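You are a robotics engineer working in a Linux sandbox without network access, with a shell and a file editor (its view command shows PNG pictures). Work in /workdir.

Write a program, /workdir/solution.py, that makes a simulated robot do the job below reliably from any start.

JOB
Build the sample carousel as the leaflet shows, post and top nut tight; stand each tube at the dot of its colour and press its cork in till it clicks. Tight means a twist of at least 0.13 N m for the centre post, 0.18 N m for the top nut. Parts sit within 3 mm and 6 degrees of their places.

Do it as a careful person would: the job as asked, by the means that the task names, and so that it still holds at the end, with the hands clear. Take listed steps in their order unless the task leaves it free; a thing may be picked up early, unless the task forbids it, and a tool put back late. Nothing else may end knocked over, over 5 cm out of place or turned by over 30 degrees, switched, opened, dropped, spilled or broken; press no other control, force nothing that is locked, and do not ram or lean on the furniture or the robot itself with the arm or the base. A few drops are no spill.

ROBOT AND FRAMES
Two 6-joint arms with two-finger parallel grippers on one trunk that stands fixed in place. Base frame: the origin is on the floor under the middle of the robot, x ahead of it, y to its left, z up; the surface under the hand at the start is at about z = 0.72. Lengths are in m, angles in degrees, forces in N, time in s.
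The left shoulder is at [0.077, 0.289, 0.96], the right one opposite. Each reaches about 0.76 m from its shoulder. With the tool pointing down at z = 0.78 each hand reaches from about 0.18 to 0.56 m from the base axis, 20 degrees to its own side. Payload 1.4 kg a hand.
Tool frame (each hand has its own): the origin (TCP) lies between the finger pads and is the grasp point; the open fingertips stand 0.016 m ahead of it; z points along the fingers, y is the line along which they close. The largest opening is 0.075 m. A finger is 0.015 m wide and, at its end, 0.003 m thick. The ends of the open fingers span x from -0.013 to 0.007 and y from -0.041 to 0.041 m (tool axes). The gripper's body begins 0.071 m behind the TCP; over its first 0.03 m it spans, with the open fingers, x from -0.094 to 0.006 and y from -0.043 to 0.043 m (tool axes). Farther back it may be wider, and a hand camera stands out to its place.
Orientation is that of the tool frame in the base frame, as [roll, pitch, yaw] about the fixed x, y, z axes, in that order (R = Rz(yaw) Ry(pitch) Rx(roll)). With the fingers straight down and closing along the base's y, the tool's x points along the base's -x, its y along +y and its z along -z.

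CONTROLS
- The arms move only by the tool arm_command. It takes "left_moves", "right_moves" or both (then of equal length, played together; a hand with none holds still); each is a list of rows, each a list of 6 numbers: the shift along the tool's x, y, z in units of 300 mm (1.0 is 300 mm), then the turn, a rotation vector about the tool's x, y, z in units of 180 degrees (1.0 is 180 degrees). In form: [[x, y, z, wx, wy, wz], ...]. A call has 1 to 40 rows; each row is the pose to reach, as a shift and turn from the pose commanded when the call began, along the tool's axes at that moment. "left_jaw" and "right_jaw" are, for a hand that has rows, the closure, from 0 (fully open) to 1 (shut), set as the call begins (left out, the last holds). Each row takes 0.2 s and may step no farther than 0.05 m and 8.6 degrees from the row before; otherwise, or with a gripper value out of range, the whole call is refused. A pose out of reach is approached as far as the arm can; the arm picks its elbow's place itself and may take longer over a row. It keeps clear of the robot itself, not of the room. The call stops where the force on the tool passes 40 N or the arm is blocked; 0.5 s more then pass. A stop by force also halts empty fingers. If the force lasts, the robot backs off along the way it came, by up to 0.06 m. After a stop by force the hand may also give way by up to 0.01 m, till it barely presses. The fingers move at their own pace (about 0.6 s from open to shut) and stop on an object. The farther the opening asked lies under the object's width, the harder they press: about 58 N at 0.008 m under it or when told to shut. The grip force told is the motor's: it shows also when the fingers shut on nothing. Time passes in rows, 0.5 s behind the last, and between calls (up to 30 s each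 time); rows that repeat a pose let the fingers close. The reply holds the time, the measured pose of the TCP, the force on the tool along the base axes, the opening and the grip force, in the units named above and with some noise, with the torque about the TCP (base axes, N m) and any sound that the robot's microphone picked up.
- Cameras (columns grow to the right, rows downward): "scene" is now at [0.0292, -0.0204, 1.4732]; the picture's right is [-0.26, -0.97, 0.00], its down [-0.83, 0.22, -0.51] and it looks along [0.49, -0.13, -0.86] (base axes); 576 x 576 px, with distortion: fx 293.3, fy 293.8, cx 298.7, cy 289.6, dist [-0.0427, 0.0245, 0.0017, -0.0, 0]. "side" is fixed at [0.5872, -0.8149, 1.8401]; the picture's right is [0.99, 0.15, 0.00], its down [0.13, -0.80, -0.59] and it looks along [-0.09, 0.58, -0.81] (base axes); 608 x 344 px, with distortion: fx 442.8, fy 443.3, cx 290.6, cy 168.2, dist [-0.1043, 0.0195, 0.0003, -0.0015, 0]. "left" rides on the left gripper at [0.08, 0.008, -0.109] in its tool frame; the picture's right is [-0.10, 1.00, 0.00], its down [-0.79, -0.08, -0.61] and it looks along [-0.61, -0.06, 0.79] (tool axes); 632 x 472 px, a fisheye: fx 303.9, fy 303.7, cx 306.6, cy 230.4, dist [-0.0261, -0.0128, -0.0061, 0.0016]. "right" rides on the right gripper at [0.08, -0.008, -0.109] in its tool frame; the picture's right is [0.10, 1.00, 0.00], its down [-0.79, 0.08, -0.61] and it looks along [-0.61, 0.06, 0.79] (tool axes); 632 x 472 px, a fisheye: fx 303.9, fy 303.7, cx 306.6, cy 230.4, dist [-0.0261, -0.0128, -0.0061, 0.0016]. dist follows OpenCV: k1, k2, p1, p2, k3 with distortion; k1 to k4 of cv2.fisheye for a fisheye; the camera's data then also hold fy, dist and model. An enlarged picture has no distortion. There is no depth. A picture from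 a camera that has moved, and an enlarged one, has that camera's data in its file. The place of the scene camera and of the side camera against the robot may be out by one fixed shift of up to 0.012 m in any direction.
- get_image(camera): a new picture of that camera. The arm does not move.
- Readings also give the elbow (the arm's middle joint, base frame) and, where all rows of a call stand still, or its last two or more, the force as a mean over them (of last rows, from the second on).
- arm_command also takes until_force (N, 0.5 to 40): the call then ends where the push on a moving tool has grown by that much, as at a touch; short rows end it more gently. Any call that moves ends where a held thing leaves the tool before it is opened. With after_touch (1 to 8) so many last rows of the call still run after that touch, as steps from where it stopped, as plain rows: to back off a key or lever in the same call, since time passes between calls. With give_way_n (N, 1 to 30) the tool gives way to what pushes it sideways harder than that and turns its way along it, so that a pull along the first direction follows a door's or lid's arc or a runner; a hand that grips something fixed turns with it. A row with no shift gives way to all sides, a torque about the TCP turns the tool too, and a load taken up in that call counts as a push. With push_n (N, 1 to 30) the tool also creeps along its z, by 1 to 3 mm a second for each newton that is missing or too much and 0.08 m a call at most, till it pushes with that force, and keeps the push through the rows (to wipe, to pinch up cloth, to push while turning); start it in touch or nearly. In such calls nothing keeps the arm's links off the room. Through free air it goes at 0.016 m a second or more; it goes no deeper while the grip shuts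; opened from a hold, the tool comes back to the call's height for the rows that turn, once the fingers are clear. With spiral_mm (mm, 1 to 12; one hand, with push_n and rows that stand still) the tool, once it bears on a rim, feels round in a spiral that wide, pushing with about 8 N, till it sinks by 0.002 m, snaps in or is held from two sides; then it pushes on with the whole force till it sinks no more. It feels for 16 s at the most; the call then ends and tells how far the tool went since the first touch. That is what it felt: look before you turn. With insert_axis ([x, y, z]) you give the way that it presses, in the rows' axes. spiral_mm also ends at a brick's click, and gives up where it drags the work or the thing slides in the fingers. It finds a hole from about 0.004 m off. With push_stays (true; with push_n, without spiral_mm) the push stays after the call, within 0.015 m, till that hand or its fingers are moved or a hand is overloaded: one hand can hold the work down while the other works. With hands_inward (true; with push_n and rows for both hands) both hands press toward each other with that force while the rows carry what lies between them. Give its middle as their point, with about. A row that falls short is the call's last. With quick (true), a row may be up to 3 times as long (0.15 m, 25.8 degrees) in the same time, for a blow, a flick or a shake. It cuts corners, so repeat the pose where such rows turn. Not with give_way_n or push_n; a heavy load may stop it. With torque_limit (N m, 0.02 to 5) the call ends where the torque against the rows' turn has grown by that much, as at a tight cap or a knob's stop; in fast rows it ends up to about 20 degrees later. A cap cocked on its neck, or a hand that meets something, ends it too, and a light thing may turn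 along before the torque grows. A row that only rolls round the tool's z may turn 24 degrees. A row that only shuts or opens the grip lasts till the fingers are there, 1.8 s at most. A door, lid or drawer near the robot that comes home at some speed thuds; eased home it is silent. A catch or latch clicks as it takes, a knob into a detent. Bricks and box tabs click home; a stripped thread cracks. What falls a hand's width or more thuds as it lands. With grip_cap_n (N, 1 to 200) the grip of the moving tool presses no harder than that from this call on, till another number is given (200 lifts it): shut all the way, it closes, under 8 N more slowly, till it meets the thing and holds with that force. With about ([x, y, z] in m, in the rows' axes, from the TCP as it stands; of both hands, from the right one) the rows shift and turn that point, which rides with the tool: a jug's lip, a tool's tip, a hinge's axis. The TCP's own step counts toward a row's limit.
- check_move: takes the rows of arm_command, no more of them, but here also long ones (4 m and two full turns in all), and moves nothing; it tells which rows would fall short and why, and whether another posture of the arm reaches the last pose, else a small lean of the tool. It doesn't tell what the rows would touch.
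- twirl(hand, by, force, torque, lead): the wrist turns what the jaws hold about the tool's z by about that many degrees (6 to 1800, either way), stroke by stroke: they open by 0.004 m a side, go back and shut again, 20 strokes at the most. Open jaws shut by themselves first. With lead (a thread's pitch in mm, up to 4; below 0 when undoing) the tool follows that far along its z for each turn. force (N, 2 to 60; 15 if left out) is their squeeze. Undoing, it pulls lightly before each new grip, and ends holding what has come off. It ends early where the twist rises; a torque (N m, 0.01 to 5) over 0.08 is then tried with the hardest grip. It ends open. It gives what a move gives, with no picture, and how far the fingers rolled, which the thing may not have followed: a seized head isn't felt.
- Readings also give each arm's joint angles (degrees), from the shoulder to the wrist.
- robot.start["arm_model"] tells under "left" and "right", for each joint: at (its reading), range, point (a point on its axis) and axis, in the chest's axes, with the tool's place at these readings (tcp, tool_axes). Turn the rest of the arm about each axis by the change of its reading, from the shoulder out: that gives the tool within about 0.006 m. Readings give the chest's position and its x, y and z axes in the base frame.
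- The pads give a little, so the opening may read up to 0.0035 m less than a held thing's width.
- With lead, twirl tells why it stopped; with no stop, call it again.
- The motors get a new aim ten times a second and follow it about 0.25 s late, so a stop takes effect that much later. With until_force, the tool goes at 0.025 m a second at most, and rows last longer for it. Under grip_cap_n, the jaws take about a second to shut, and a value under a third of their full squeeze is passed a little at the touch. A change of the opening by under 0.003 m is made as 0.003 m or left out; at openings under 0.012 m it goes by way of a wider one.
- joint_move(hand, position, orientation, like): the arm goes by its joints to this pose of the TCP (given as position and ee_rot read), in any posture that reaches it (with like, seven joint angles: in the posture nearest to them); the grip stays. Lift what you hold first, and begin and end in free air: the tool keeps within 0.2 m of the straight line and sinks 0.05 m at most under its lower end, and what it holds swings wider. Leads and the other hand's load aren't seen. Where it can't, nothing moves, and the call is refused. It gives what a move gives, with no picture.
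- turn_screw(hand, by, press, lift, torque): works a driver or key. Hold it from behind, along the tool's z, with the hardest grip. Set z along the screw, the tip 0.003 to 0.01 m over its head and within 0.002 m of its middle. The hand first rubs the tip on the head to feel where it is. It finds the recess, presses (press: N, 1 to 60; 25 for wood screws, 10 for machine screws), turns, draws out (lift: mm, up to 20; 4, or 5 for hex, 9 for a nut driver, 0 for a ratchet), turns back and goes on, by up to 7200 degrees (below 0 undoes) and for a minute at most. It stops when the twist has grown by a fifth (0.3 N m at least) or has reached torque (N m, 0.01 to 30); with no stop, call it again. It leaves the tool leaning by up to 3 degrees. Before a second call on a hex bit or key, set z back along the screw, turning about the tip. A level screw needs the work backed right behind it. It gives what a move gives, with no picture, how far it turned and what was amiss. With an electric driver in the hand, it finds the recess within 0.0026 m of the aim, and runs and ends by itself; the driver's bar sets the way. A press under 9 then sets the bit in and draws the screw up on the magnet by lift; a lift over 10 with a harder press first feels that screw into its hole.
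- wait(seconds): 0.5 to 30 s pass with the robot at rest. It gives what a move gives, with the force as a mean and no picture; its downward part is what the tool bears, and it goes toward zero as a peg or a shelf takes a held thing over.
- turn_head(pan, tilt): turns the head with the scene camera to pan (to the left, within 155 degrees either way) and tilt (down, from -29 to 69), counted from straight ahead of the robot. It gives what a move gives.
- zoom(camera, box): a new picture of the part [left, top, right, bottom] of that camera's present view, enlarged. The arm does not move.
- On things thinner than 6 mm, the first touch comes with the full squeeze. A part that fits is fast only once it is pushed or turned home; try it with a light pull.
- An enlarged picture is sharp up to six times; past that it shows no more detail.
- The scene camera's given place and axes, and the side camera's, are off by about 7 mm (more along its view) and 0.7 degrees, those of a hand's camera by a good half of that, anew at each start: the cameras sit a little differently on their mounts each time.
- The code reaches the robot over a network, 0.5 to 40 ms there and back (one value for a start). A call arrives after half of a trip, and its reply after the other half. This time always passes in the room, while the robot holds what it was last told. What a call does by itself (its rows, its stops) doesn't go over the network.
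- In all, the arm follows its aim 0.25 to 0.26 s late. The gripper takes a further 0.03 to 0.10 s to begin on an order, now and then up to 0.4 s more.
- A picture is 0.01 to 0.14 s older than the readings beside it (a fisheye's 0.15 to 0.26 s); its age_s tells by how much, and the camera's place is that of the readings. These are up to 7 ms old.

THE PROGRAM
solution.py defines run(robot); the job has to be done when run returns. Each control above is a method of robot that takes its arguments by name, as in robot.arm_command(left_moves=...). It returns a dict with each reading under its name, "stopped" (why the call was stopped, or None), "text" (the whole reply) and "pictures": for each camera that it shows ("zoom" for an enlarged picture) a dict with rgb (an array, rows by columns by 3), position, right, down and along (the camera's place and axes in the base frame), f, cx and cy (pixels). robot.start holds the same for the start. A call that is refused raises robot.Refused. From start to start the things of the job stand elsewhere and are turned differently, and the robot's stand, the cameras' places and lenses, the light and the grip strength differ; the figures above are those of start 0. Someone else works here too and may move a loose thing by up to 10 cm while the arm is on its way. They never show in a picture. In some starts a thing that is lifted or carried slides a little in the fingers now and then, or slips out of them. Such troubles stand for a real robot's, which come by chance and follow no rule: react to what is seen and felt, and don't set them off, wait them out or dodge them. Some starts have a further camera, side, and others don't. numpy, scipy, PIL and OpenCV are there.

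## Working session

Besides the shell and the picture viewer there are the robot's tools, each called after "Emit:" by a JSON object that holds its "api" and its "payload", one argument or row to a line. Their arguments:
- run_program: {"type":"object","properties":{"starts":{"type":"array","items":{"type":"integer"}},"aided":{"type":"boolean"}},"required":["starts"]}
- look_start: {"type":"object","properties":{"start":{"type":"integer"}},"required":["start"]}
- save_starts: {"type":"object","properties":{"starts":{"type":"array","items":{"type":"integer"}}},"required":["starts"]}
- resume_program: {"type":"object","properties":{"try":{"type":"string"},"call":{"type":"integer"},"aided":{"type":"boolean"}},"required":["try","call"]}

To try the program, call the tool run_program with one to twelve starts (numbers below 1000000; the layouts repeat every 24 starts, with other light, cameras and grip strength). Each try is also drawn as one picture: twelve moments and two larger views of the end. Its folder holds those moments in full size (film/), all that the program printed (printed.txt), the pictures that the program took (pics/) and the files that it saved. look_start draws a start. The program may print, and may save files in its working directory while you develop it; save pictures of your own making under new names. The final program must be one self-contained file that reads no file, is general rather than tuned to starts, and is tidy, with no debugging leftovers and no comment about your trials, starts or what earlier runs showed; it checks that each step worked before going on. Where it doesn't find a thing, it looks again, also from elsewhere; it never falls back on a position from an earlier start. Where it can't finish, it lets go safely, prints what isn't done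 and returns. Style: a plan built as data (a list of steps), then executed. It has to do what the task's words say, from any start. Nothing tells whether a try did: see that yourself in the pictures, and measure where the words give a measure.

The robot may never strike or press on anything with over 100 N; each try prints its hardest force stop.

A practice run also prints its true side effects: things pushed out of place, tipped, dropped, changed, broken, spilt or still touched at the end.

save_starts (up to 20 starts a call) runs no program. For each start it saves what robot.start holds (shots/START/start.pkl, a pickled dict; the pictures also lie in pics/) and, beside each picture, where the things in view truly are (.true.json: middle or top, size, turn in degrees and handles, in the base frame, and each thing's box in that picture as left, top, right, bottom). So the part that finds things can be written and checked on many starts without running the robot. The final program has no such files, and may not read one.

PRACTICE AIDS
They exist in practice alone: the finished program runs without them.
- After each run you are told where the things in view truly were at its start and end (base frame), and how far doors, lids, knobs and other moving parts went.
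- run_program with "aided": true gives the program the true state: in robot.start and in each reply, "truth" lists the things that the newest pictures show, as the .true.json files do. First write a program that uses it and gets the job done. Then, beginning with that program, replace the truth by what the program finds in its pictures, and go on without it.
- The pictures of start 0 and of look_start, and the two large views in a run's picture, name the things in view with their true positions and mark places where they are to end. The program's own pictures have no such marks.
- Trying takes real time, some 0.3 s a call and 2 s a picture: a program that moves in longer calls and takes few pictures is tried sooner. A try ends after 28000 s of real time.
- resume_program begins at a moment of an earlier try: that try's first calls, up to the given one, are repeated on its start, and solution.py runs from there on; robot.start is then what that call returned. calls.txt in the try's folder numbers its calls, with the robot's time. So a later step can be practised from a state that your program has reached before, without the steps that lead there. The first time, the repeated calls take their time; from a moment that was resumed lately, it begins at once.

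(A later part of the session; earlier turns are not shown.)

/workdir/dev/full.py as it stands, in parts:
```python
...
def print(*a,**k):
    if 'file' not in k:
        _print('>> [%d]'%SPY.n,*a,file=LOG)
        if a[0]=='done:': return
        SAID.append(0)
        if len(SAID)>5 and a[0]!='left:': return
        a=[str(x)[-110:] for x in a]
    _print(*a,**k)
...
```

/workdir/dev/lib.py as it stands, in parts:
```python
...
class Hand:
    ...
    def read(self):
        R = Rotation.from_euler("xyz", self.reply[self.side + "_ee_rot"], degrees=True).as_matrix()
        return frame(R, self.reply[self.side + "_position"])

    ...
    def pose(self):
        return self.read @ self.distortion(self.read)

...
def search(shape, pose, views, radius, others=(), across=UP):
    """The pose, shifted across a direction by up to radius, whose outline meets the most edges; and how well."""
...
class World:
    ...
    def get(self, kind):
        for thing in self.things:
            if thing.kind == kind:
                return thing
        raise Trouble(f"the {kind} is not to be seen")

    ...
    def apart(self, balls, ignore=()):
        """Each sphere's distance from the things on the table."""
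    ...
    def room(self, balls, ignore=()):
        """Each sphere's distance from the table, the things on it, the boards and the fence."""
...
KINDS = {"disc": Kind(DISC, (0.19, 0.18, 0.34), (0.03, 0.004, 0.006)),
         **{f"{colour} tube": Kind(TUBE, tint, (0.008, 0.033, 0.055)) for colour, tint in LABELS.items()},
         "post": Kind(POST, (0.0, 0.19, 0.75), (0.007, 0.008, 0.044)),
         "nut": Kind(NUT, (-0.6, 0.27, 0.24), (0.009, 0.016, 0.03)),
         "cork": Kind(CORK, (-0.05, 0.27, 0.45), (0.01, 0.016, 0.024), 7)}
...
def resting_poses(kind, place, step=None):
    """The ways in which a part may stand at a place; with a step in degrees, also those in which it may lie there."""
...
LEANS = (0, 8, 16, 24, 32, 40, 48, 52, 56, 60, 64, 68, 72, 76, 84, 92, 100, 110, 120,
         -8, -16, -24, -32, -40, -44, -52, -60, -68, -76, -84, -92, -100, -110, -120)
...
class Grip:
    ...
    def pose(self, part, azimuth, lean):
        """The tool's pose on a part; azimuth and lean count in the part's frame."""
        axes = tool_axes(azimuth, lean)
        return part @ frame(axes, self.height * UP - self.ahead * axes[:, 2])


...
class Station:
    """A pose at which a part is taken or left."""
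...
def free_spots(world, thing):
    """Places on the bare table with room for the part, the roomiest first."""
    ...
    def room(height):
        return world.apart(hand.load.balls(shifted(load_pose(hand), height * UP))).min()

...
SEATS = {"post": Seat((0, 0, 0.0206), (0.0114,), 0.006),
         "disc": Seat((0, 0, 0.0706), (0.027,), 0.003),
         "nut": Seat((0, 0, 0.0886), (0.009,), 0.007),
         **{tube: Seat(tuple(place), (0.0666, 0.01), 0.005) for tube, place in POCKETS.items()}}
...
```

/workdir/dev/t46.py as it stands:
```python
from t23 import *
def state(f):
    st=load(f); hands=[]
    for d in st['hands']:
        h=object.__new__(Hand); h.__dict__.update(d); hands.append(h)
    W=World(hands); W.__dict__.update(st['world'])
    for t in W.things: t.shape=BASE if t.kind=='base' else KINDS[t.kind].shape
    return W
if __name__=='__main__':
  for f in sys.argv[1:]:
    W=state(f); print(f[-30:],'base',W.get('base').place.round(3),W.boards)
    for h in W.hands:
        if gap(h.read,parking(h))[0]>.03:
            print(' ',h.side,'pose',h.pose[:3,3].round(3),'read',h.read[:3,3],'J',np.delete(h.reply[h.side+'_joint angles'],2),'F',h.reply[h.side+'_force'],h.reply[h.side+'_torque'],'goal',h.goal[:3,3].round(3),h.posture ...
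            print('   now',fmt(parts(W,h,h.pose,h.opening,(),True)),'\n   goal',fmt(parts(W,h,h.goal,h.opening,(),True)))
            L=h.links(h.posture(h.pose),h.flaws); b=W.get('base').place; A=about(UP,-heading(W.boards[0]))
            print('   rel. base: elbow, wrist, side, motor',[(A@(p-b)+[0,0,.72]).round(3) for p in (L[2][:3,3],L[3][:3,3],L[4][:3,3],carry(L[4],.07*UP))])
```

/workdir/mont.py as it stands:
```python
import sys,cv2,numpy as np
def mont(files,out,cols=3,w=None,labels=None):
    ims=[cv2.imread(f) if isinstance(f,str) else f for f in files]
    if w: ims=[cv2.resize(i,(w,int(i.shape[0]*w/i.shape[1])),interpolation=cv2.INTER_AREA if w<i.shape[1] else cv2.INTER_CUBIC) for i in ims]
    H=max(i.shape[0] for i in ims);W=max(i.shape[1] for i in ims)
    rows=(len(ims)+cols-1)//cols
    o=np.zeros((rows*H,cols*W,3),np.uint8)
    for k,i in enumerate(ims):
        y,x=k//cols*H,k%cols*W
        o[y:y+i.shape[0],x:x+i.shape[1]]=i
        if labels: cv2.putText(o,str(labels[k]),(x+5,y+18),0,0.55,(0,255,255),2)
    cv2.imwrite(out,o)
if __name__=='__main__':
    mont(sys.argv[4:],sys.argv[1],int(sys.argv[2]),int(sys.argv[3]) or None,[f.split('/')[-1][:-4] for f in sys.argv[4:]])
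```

```bash
cd /workdir; sed -n '150,270p' runs/030_start100/dev.log | grep -v "moved left\|moved right" | cut -c1-600 | head -40; python3 mont.py /tmp/m.png 4 400 runs/030_start100/ov/{0099_POST_load,0136_POST_recog,0186_POST_recog,0192_POST_recog,0197_POST_right,0209_POST_load}.jpg $(ls runs/030_start100/ov/02[4-7]*POST_recog* | head -2); cd dev; python3 t52.py ../runs/030_start100/st/0247_trouble.pkl post; python3 t52.py ../runs/030_start101/st/0220_trouble.pkl disc; cat t52.py
```

```text
 [209] put_down at [348 130 720] axis [0. 0. 1.] az 80
  [210 arm_command] !! {'stopped': 'stopped in row 4 (left hand): the held thing left the tool; the commanded pose is now the measured one', 'stopped in row 4 (left hand)': 'the held thing left the tool; the commanded pose is now the measured one'}
== trouble: call 210, t 377, real 714, cpu 127
>> [210] trouble with 'stand the post on the base's stud': the left hand: stopped in row 4 (left hand): the held thing left the tool; the commanded pose is now the measured one
 [210] withdraw left 0.0000
  [213] push 0 miss [-0.1  1.9 -4.4] turn [0.2 0.2 0.2] Fz -2.4 Tz 0.00 w 36.0
 [215] withdraw right 0.0329
 [215] look_again 
  [244] fit STACK_fits 0.90 at [457.1 -19.9 719.8] moved [-0.   0.1  0.  -0.  -0.  -0. ]
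  found dis 69 [ 235 -212], cor 68 [434 188], cor 65 [355  74], cor 64 [300   9], cor 64 [473 235], cor 63 [206 -79], cor 63 [298  99], cor 61 [225  -1], nut 49 [295 -84], ora 35 [753 201], pin 35 [472 138], pos 29 [324 -62] lying, blu 28 [589  55], pur 27 [538 204], yel 24 [608 148], red 19 [663 124], gre 17 [626  89]
== stand base's stud: call 244, t 412, real 789, cpu 147
 [244] examine 
  [247] fit POST_recog 0.49 at [323.2 -60.2 731.8] moved [-0.8 -0.1 -1.4  1.6  0.  -0. ]
  [247] fit POST_right 0.69 at [ 336.1 -108.6  731.9] moved [-0.1  0.1  2.   0.  -0.  -0. ]
== trouble: call 247, t 434, real 807, cpu 148
>> [247] trouble with 'stand the post on the base's stud': no grip takes the post toward its place
 [247] withdraw left 0.0751
 [247] withdraw right 0.0745
  [250] push 0 miss [-1.4 -1.1 -1.5] turn [-0.1  0.2 -0. ] Fz -2.5 Tz 0.00 w 74.5
 [252] look_again 
  [275] fit STACK_fits 0.91 at [456.  -18.  719.6] moved [ 2.2 -0.4 -0.2 -0.1 -0.   0.3]
  found cor 64 [299   8], dis 64 [ 235 -211], cor 63 [475 235], cor 62 [434 188], cor 59 [356  74], cor 59 [297  99], cor 57 [225   0], cor 57 [206 -80], nut 44 [295 -84], pos 35 [ 338 -109] lying, pin 34 [473 138], pur 31 [539 204], ora 28 [752 201], blu 26 [591  55], yel 26 [608 147], red 16 [665 123], gre 14 [627  90]
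== stand base's stud: call 275, t 468, real 871, cpu 168
== trouble: call 275, t 468, real 871, cpu 169
>> [275] trouble with 'stand the post on the base's stud': no grip takes the post toward its place
 [275] withdraw left 0.0751
 [275] withdraw right 0.0745
  [278] push 0 miss [0. 0. 0.] turn [0. 0. 0.] Fz 0.3 Tz -0.05 w 74.5
 [280] look_again 
  [315] fit STACK_fits 0.90 at [457.6 -19.3 720.7] moved [-2.1 -0.3  1.1 -0.  -0.1 -0.3]
  found dis 70 [ 235 -212], cor 67 [299   8], cor 65 [356  74], cor 65 [436 188], cor 64 [297  99], cor 63 [474 235], cor 59 [224  -1], cor 59 [205 -80], nut 54 [294 -84], pin 31 [473 138], pur 31 [539 204], pos 30 [324 -62] lying, ora 28 [751 200], blu 25 [591  54], yel 20 [608 147], gre 16 [629  89], red 16 [666 123]
== stand base's stud: call 315, t 530, real 963, cpu 192
 [315] examine 
  [318] fit POST_recog 0.50 at [323.8 -59.6 732.3] moved [-1.3  1.1 -2.6  2.5  0.   0. ]
  [318] fit POST_right 0.70 at [ 336.5 -108.1  732.8] moved [-0.5  0.3  1.9 -0.1 -0.  -0. ]
== trouble: call 318, t 554, real 982, cpu 193
>> [318] trouble with 'stand the post on the base's stud': no grip takes the post toward its place
 [318] withdraw left 0.0751
 [318] withdraw right 0.0745
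  [321] push 0 miss [0. 0. 0.] turn [0. 0. 0.] Fz 0.3 Tz 0.04 w 74.5
[ 0.336 -0.109  0.731] [-0.26  0.97  0.  ] base [ 0.457 -0.02   0.72 ]
   left -68 210 floor -1 apart -1 dir -47 z 0.89 ball 5/35/5 j [ 41.  62.  71.  46.  52. -25.]
   left -60 210 floor -1 apart -1 dir -47 z 0.90 ball 5/33/5 j [ 40.  56.  85.  30.  49. -21.]
   right 120 30 floor -1 apart -1 dir -47 z 0.79 ball 28/32/28 j [ 31.  58.  83.  61.  53. -74.]
   left -76 210 slack 10 floor -1 apart -1 dir -47 z 0.88 ball 5/37/5 j [ 43.  70.  54.  63.  56. -28.]
   left -52 210 floor -1 apart -1 dir -47 z 0.79 ball 26/31/26 j [ 39.  52.  96.  13.  46. -16.]
   right -84 210 slack 12 floor -1 apart -2 dir -47 z 0.77 ball 26/37/26 j [ 34.  62.  74.  75.  87. 105.]
   right -100 210 floor -1 apart -2 dir -47 z 0.75 ball 26/37/5 j [ 28.  59.  83.  66.  74. 101.]
   right 84 30 slack 7 floor -1 apart -2 dir -47 z 0.85 ball 28/32/28 j [ 44.  69.  61.  80.  81. -65.]
[ 0.221 -0.376  0.721] [ 0. -0.  1.] base [ 0.436 -0.182  0.72 ]
   right -16 19  dir -47 z 0.79 ball 23/86/15 j [ -0.  27. 142.  21. 102. -42.]
   right -24 29  dir -47 z 0.78 ball 23/85/15 j [  6.  32. 140.  23. 108. -44.]
   right -32 19 apart 10 dir -47 z 0.76 ball 23/13/15 j [  6.  41. 130.  34. 110. -32.]
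   right -8 29 own 5 plate 5 dir -137 z 0.90 ball 28/85/15 j [ -3.  11. 149.  24.  97. -55.]
   right -40 19 floor 8 apart -4 dir -47 z 0.75 ball 23/13/15 j [  8.  48. 123.  41. 114. -27.]
   right 0 29 slack 10 own -5 plate -5 dir -137 z 0.86 ball 28/85/5 j [ -9.  15. 154.  10.  90. -62.]
   right 8 -81 slack 9 own -5 plate -5 dir -47 z 0.92 ball 5/18/5 j [-25.  14. 154.   5.  94.  32.]
   right -44 19 floor 0 apart -10 dir -47 z 0.74 ball 23/13/15 j [  9.  52. 120.  45. 115. -25.]
from t46 import *
f,k=sys.argv[1],sys.argv[2].replace('_',' ')
W=state(f); t=W.get(k); print(t.place.round(3),t.pose[:3,2].round(2),'base',W.get('base').place.round(3)); why(W,t,top=8)
```

View /tmp/m.png

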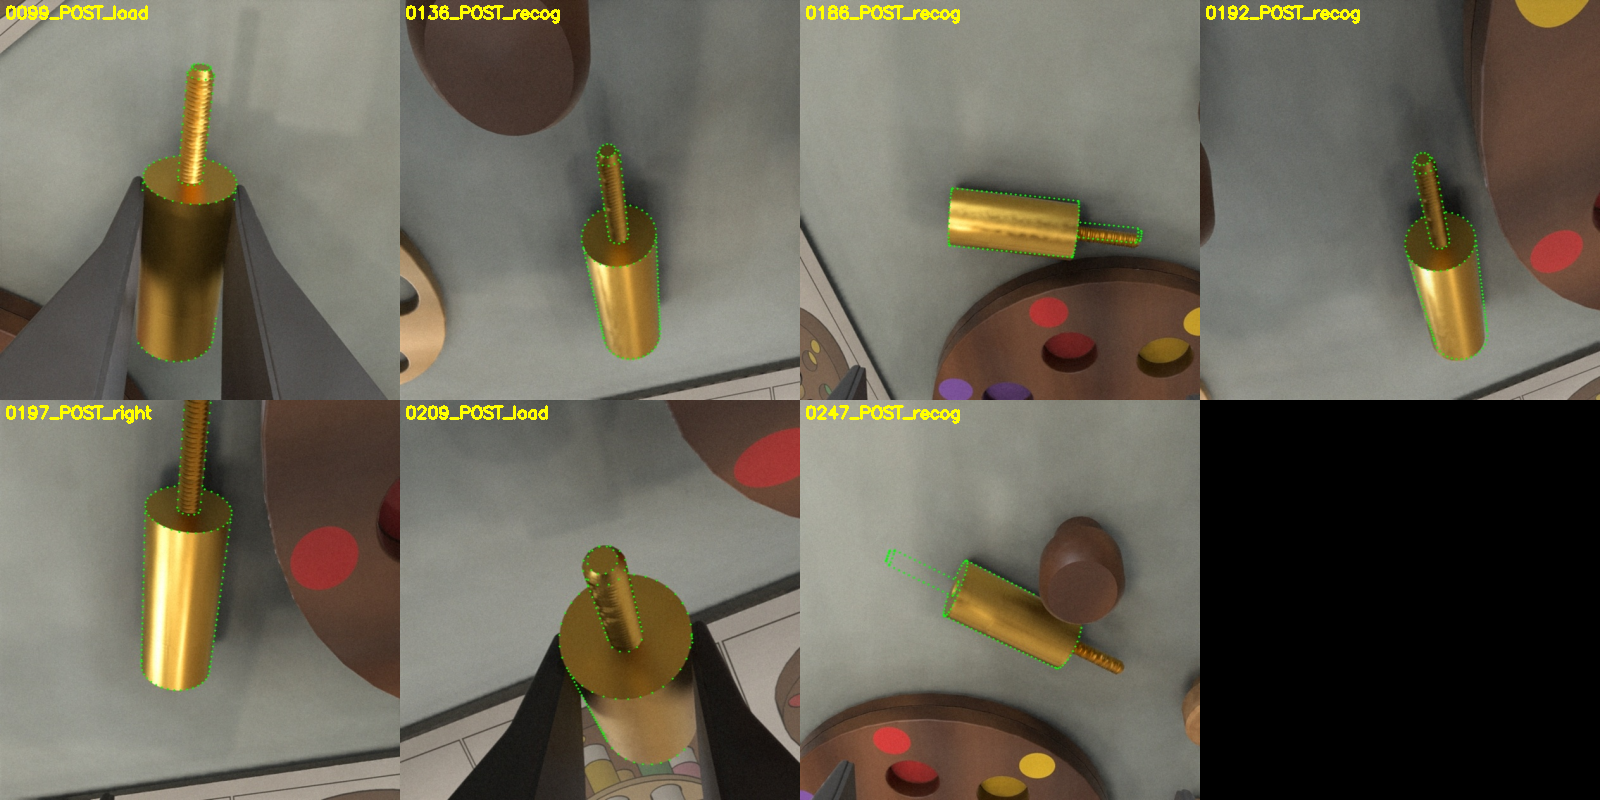

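```bash
cd /workdir; cat > dev/t59.py <<'E'
import glob,re,sys,numpy as np
for r in sorted(sum((glob.glob('/workdir/runs/%s_*'%a) for a in sys.argv[1:]),[])):
    try: L=open(r+'/dev.log').read().split('\n')
    except: continue
    out=[]; picks=0; last=''
    for l in L:
        m=re.search(r'pick (.*) at .*axis \[(.*)\]: (\w+) lean (\S+)',l)
        if m: picks+=1; last=m[1][:3]+m[4]; k=0
        m=re.search(r'\[(\d+)\] fit (\w+)_load (\S+) .* moved \[(.*)\]',l)
        if m:
            v=np.array(m[4].split(),float); k+=1
            if np.linalg.norm(v[:3])>5 or abs(v[3:5]).max()>5: out.append('%s#%d[%s %.0f,%.0f,%.0f %.0fdeg]'%(last,k,m[1],*v[:3],np.hypot(*v[3:5])))
        if 'left the tool' in l and '!!' in l: out.append('OUT(%s %s)'%(last,re.search(r'\[(\d+)',l)[1]))
    print(r[14:],picks,' '.join(out))
E
python3 dev/t59.py 024 025 028 029 030
```

```text
024_start24 9 
024_start27 9 
024_start33 6 
024_start39 5 yel24#3[505 -8,-11,1 10deg]
025_start25 19 
025_start26 4 
025_start29 2 
025_start48 28 yel56#1[599 0,-0,5 2deg]
025_start51 6 
025_start57 25 
028_start72 26 
028_start73 22 
028_start74 20 yel40#3[598 -8,-8,1 8deg]
028_start75 2 
028_start76 26 OUT(pos-92 97) pos-110#1[145 3,-1,-5 11deg] OUT(pos-52 162)
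028_start77 0 
028_start78 19 
028_start79 19 
028_start80 23 
028_start81 0 
028_start82 20 red68#1[586 6,-2,2 4deg]
028_start83 12 pos8#1[140 -1,-0,-13 1deg] OUT(blu40 595)
029_start84 24 pos-44#1[101 9,-1,-1 9deg]
029_start85 23 pos-52#1[119 11,-1,7 16deg] pos-52#2[122 6,-2,-11 5deg]
029_start86 18 
029_start87 20 
029_start88 21 
029_start89 25 cor40#6[1370 -2,-1,4 13deg]
029_start90 22 
029_start91 23 
029_start92 23 blu32#1[734 4,-2,-8 3deg]
029_start93 23 
029_start94 23 red68#1[666 4,-4,-0 4deg] gre32#1[715 7,-2,-13 7deg]
029_start95 13 pur68#1[502 7,-1,0 3deg] blu40#3[582 -8,-1,0 6deg] red68#1[658 6,-1,1 4deg]
030_start100 5 OUT(pos-92 100) OUT(pos-52 141) OUT(pos-52 210)
030_start101 25 yel32#3[573 -6,-4,0 5deg]
030_start102 19 
030_start103 19 
030_start104 23 
030_start105 23 blu24#3[540 -17,0,2 12deg] blu24#4[567 -9,-0,1 6deg]
030_start106 20 
030_start107 25 
030_start96 26 
030_start97 13 OUT(blu40 613) gre40#3[686 -18,4,2 13deg]
030_start98 19 
030_start99 19 
```

```bash
cd /workdir; n=$(grep -n "left the tool" runs/028_start83/dev.log | head -1 | cut -d: -f1); sed -n "$((n-24)),$((n+3))p" runs/028_start83/dev.log | cut -c1-200; grep -n "trouble with" runs/028_start83/dev.log | cut -c1-200; echo; sed -n '190,260p' runs/030_start101/dev.log | grep "pick\|put_down\|found\|trouble\|DISC" | cut -c1-260; grep -B8 -A2 "trouble with" runs/030_start104/dev.log | cut -c1-200
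```

```text
  [575] moved right to [ 203 -265  980] off 4.0 mm 0.4 deg F [1. 0. 0.] w 36.3 cpu 0.1
  [579] moved left to [595 -33 855] off 1.7 mm 0.4 deg F [-6.  3. -1.] w 35.9 cpu 0.0
  [580] fit TUBE_recog 0.51 at [602.1 -39.5 720.1] moved [ 2.6 -2.8 -3.   0.2 -0.2 -0. ]
  [581] push 0 miss [ 0.7  0.  -1.9] turn [-0.1  0.2  0. ] Fz 0.1 Tz -0.03 w 35.9
  [582] push 0 miss [-1.7  1.8 -3.7] turn [0.3 0.7 0.1] Fz -0.1 Tz 0.00 w 35.9
  [583] push 0 miss [-1.7 -0.3 -1.1] turn [0.3 0.2 0. ] Fz -0.7 Tz -0.06 w 35.9
  [584] push 0 miss [-0.4 -2.1  2.3] turn [-0.3 -0.4 -0.3] Fz -0.8 Tz -0.05 w 35.9
  [585] push 0 miss [ 1.1 -0.   3.9] turn [-0.3 -0.4 -0.1] Fz 0.1 Tz -0.03 w 35.9
  [586] closed w 24.1 g 28
  [587] push 0 miss [-1.6  1.2  2.3] turn [-0.1  0.   0.1] Fz -0.3 Tz 0.01 w 24.1
  [588 wait] !! {'stopped': 'stopped (left hand): the force on the tool passed its limit at 40 N (the readings are from after the stop); the commanded pose is now the measured one', 'stopped (left han
== trouble: call 588, t 993, real 1707, cpu 77
>> [588] trouble with 'stand the blue tube at its dot': the left hand: stopped (left hand): the force on the tool passed its limit at 40 N (the readings are from after the stop); the commanded pose is
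 [588] withdraw left 0.0241
 [589] set_aside 
  [590] push 0 miss [ 7.4 -4.8 33.1] turn [-2.2 -3.7  0. ] Fz -0.3 Tz 0.01 w 24.1
 [590] put_down at [486 147 720] axis [0. 0. 1.] az -20
  [591 arm_command] !! {'stopped': 'stopped in row 12 (left hand): the arm was blocked; the commanded pose is now the measured one', 'stopped in row 12 (left hand)': 'the arm was blocked; the commande
>> [591] trouble with 'stand the blue tube at its dot': the left hand: stopped in row 12 (left hand): the arm was blocked; the commanded pose is now the measured one
 [591] withdraw left 0.0241
 [592] set_aside 
  [593] push 0 miss [ -7.6   2.8 -10.1] turn [0.5 1.4 0.1] Fz -1.5 Tz -0.04 w 24.1
  [594] push 0 miss [ 0.3 -0.6  1.6] turn [-0.2 -0.  -0. ] Fz -1.0 Tz 0.02 w 24.1
 [594] put_down at [405  12 720] axis [0. 0. 1.] az -40
  [595 arm_command] !! {'stopped': 'stopped in row 5 (left hand): the held thing left the tool; the commanded pose is now the measured one', 'stopped in row 5 (left hand)': 'the held thing left the to
>> [595] trouble with 'stand the blue tube at its dot': the left hand: stopped in row 5 (left hand): the held thing left the tool; the commanded pose is now the measured one
 [595] withdraw left 0.0070
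  [598] push 0 miss [-0.9  0.9 -3.7] turn [0.2 0.4 0.1] Fz -2.0 Tz 0.00 w 35.9
560:>> [588] trouble with 'stand the blue tube at its dot': the left hand: stopped (left hand): the force on the tool passed its limit at 40 N (the readings are from after the stop); the commanded pos
566:>> [591] trouble with 'stand the blue tube at its dot': the left hand: stopped in row 12 (left hand): the arm was blocked; the commanded pose is now the measured one
573:>> [595] trouble with 'stand the blue tube at its dot': the left hand: stopped in row 5 (left hand): the held thing left the tool; the commanded pose is now the measured one
598:>> [643] trouble with 'stand the yellow tube at its dot': the left hand: stopped in row 2 (left hand): the force on the tool passed its limit at 40 N (the readings are from after the stop); the co
601:>> [646] trouble with 'stand the yellow tube at its dot': the left hand: stopped in row 2 (left hand): the force on the tool passed its limit at 40 N (the readings are from after the stop); the co
604:>> [649] trouble with 'stand the yellow tube at its dot': the left hand: stopped in row 2 (left hand): the force on the tool passed its limit at 40 N (the readings are from after the stop); the co
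607:>> [652] trouble with 'stand the yellow tube at its dot': the left hand: stopped in row 2 (left hand): the force on the tool passed its limit at 40 N (the readings are from after the stop); the co
610:>> [655] trouble with 'stand the yellow tube at its dot': the left hand: stopped in row 3 (left hand): the force on the tool passed its limit at 40 N (the readings are from after the stop); the co

== trouble: call 220, t 364, real 633, cpu 44
>> [220] trouble with 'slide the disc onto the post': no grip takes the disc toward its place
  found cor 67 [301 -94], cor 66 [357 -68], cor 64 [400 -34], cor 63 [ 262 -147], cor 63 [421  55], cor 59 [339 -16], dis 57 [ 221 -377], cor 54 [ 193 -172], nut 44 [ 314 -270], blu 35 [ 622 -120], pur 32 [545 116], yel 30 [516  38], pin 23 [559 -11], gre 19 [
  [257] fit DISC_recog 0.45 at [ 220. -375.  721.] moved [-0.2  2.2  0.6 -0.1  0.  -0. ]
 [257] pick disc at [ 220 -375  720] axis [0. 0. 1.]: right lean -16 az 13 mark 17
  [260] fit DISC_recog 0.80 at [ 218.8 -374.9  721.1] moved [-1.   0.6  0.7  0.   0.1  0.2]
  [266] fit DISC_load 0.78 at [ 218.6 -375.   759.3] moved [ 0.8 -1.   0.6  0.2  0.1  0. ]
 [266] put_down at [ 252 -357  720] axis [0. 0. 1.] az 20
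  [269] fit DISC_load 0.76 at [ 251.6 -355.7  751. ] moved [ 0.1  0.  -0.  -0.1  0.2 -0. ]
 [274] pick disc at [ 256 -356  720] axis [-0. -0.  1.]: right lean 8 az 308 mark 16
  [277] fit DISC_recog 0.79 at [ 255.7 -355.4  720.2] moved [-0.5  0.4  0.2 -0.1  0.  -0.6]
  [283] fit DISC_load 0.83 at [ 253.4 -354.3  758.4] moved [-0.9  2.2  0.6 -0.   0.2  2.2]
  [286] fit DISC_load 0.72 at [ 437.4 -183.5  844.7] moved [-0.   0.1 -0.1 -0.1 -0.1  0. ]
  [293] fit DISC_on_ca 0.79 at [ 433.8 -182.2  789.9] moved [ 0.3  0.8 -0.  -0.1 -0.  -0. ]
  [298] fit DISC_on_ca 0.75 at [ 434.3 -181.9  790.2] moved [-0.2  0.  -0.1 -0.2 -0.2  0.1]
 [298] pick nut at [ 314 -270  720] axis [0. 0. 1.]: right lean 0 az 334 mark 15
  [814] push 0 miss [-1.4  0.4 -4.8] turn [0.2 0.7 0. ] Fz -1.4 Tz 0.01 w 28.5
  [816] fit CORK_load 0.64 at [500.5 150.2 750.5] moved [-0.6  1.1 -0.1 -0.5  0.2 -0. ]
  [818] moved left to [516 -83 867] off 5.8 mm 0.8 deg F [-0.  0.  0.] w 28.5 cpu 0.1
  [819] fit CORK_load 0.58 at [516.2 -83.9 850.4] moved [ 0.1  0.  -0.   0.1 -0.   0. ]
  [820] fit STACK_fits -0.06 at [471.4 -67.2 717.8] moved [-3.3  0.1  1.8  0.  -0.1  0.1]
  [820] fit STACK_fits 0.16 at [470.9 -67.6 716.5] moved [-3.2 -0.6  0.5  0.2  0.4 28. ]
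  [820] fit STACK_fits 0.14 at [470.1 -67.3 716.4] moved [-2.7  0.1  0.4  0.3  0.2 30.3]
== trouble: call 820, t 1298, real 2065, cpu 80
>> [820] trouble with 'press a cork into the orange tube': the base is not seen where it should be
 [820] withdraw left 0.0285
 [821] set_aside 
```

```bash
cd /workdir/dev; cat > t60.py <<'E'
from t46 import *
W=state('../runs/030_start101/st/0220_trouble.pkl'); t=W.get('disc'); seat=SEATS['disc']
final=Station(W,t,seat.pose(W),LEANS,seat.lift); here=Station(W,t,t.pose); h=W.hands[1]
print('seat',[(l,round(final.hold(h,l).mark,1)) for l in (0,8,16,-8,-16,-24)]); print('here',[(l,round(here.hold(h,l).mark,1)) for l in (0,8,16,-8,-16,-24)])
pts=np.c_[W.bare,np.full(len(W.bare),.74)]; room=W.apart(np.c_[pts,np.zeros(len(pts))],[t])-t.shape.radius
for i in np.argsort(-room)[:40:4]: print(pts[i].round(3),round(room[i],3))
for s in free_spots(W,t):
    st=Station(W,t,resting_poses(KINDS['disc'],s)[0]); print(s.round(3),[(l,round(st.hold(h,l).mark,1)) for l in (0,8,16,-8,-16,-24)])
E
python3 t60.py; cd ..; grep -n "cork into" runs/030_start104/dev.log | cut -c1-100 | head -4; sed -n '793,850p' runs/030_start104/dev.log | grep "pick\|STACK\|done\|moved left to \[5" | cut -c1-160;  python3 mont.py /tmp/m.png 3 520 runs/030_start104/ov/0820_STACK* runs/030_start99/ov/022[78]_DISC*
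```

```text
seat [(0, np.float64(16.4)), (8, np.float64(18.3)), (16, np.float64(18.9)), (-8, np.float64(16.6)), (-16, np.float64(16.1)), (-24, np.float64(15.8))]
here [(0, -inf), (8, -inf), (16, -inf), (-8, np.float64(6.7)), (-16, np.float64(17.1)), (-24, np.float64(17.6))]
[ 0.225 -0.366  0.74 ] 0.044
[ 0.225 -0.348  0.74 ] 0.032
[ 0.243 -0.357  0.74 ] 0.026
[ 0.207 -0.285  0.74 ] 0.021
[ 0.234 -0.339  0.74 ] 0.019
[ 0.225 -0.321  0.74 ] 0.016
[ 0.243 -0.339  0.74 ] 0.012
[ 0.216 -0.267  0.74 ] 0.011
[ 0.261 -0.348  0.74 ] 0.008
[ 0.234 -0.312  0.74 ] 0.004
[ 0.225 -0.366  0.74 ] [(0, -inf), (8, -inf), (16, -inf), (-8, np.float64(9.0)), (-16, np.float64(17.2)), (-24, np.float64(17.1))]
[ 0.216 -0.33   0.74 ] [(0, -inf), (8, -inf), (16, -inf), (-8, np.float64(10.4)), (-16, np.float64(13.2)), (-24, np.float64(17.0))]
[ 0.207 -0.294  0.74 ] [(0, -inf), (8, -inf), (16, -inf), (-8, -inf), (-16, np.float64(11.6)), (-24, np.float64(17.0))]
734:>> [764] done: press a cork into the blue tube
777:>> [807] done: press a cork into the pink tube
793:>> [820] trouble with 'press a cork into the orange tube': the base is not seen where it should 
855:>> [898] done: press a cork into the orange tube
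  [824] moved left to [514 202 772] off 5.5 mm 0.4 deg F [-0. -0.  0.] w 28.5 cpu 0.1
  [861] fit STACK_fits 0.79 at [472.7 -70.2 719.8] moved [ 1.5  1.5  3.8 -0.1  0.  -1.5]
 [861] pick cork at [515 201 720] axis [ 0. -0.  1.]: left lean 40 az -20 mark 7
  [865] moved left to [512 202 780] off 6.7 mm 0.6 deg F [-1.  0.  1.] w 41.1 cpu 0.0
  [876] moved left to [519 -88 870] off 3.9 mm 0.3 deg F [-2.  1. -0.] w 28.5 cpu 0.1
  [878] fit STACK_fits 0.61 at [470.7 -68.7 718.2] moved [ 2.4  0.5 -1.6  0.3  0.1 -0.6]
  [890] fit STACK_fits 0.63 at [469.4 -67.5 717.2] moved [ 1.7  0.3 -1.   0.1  0.2  0.1]
```

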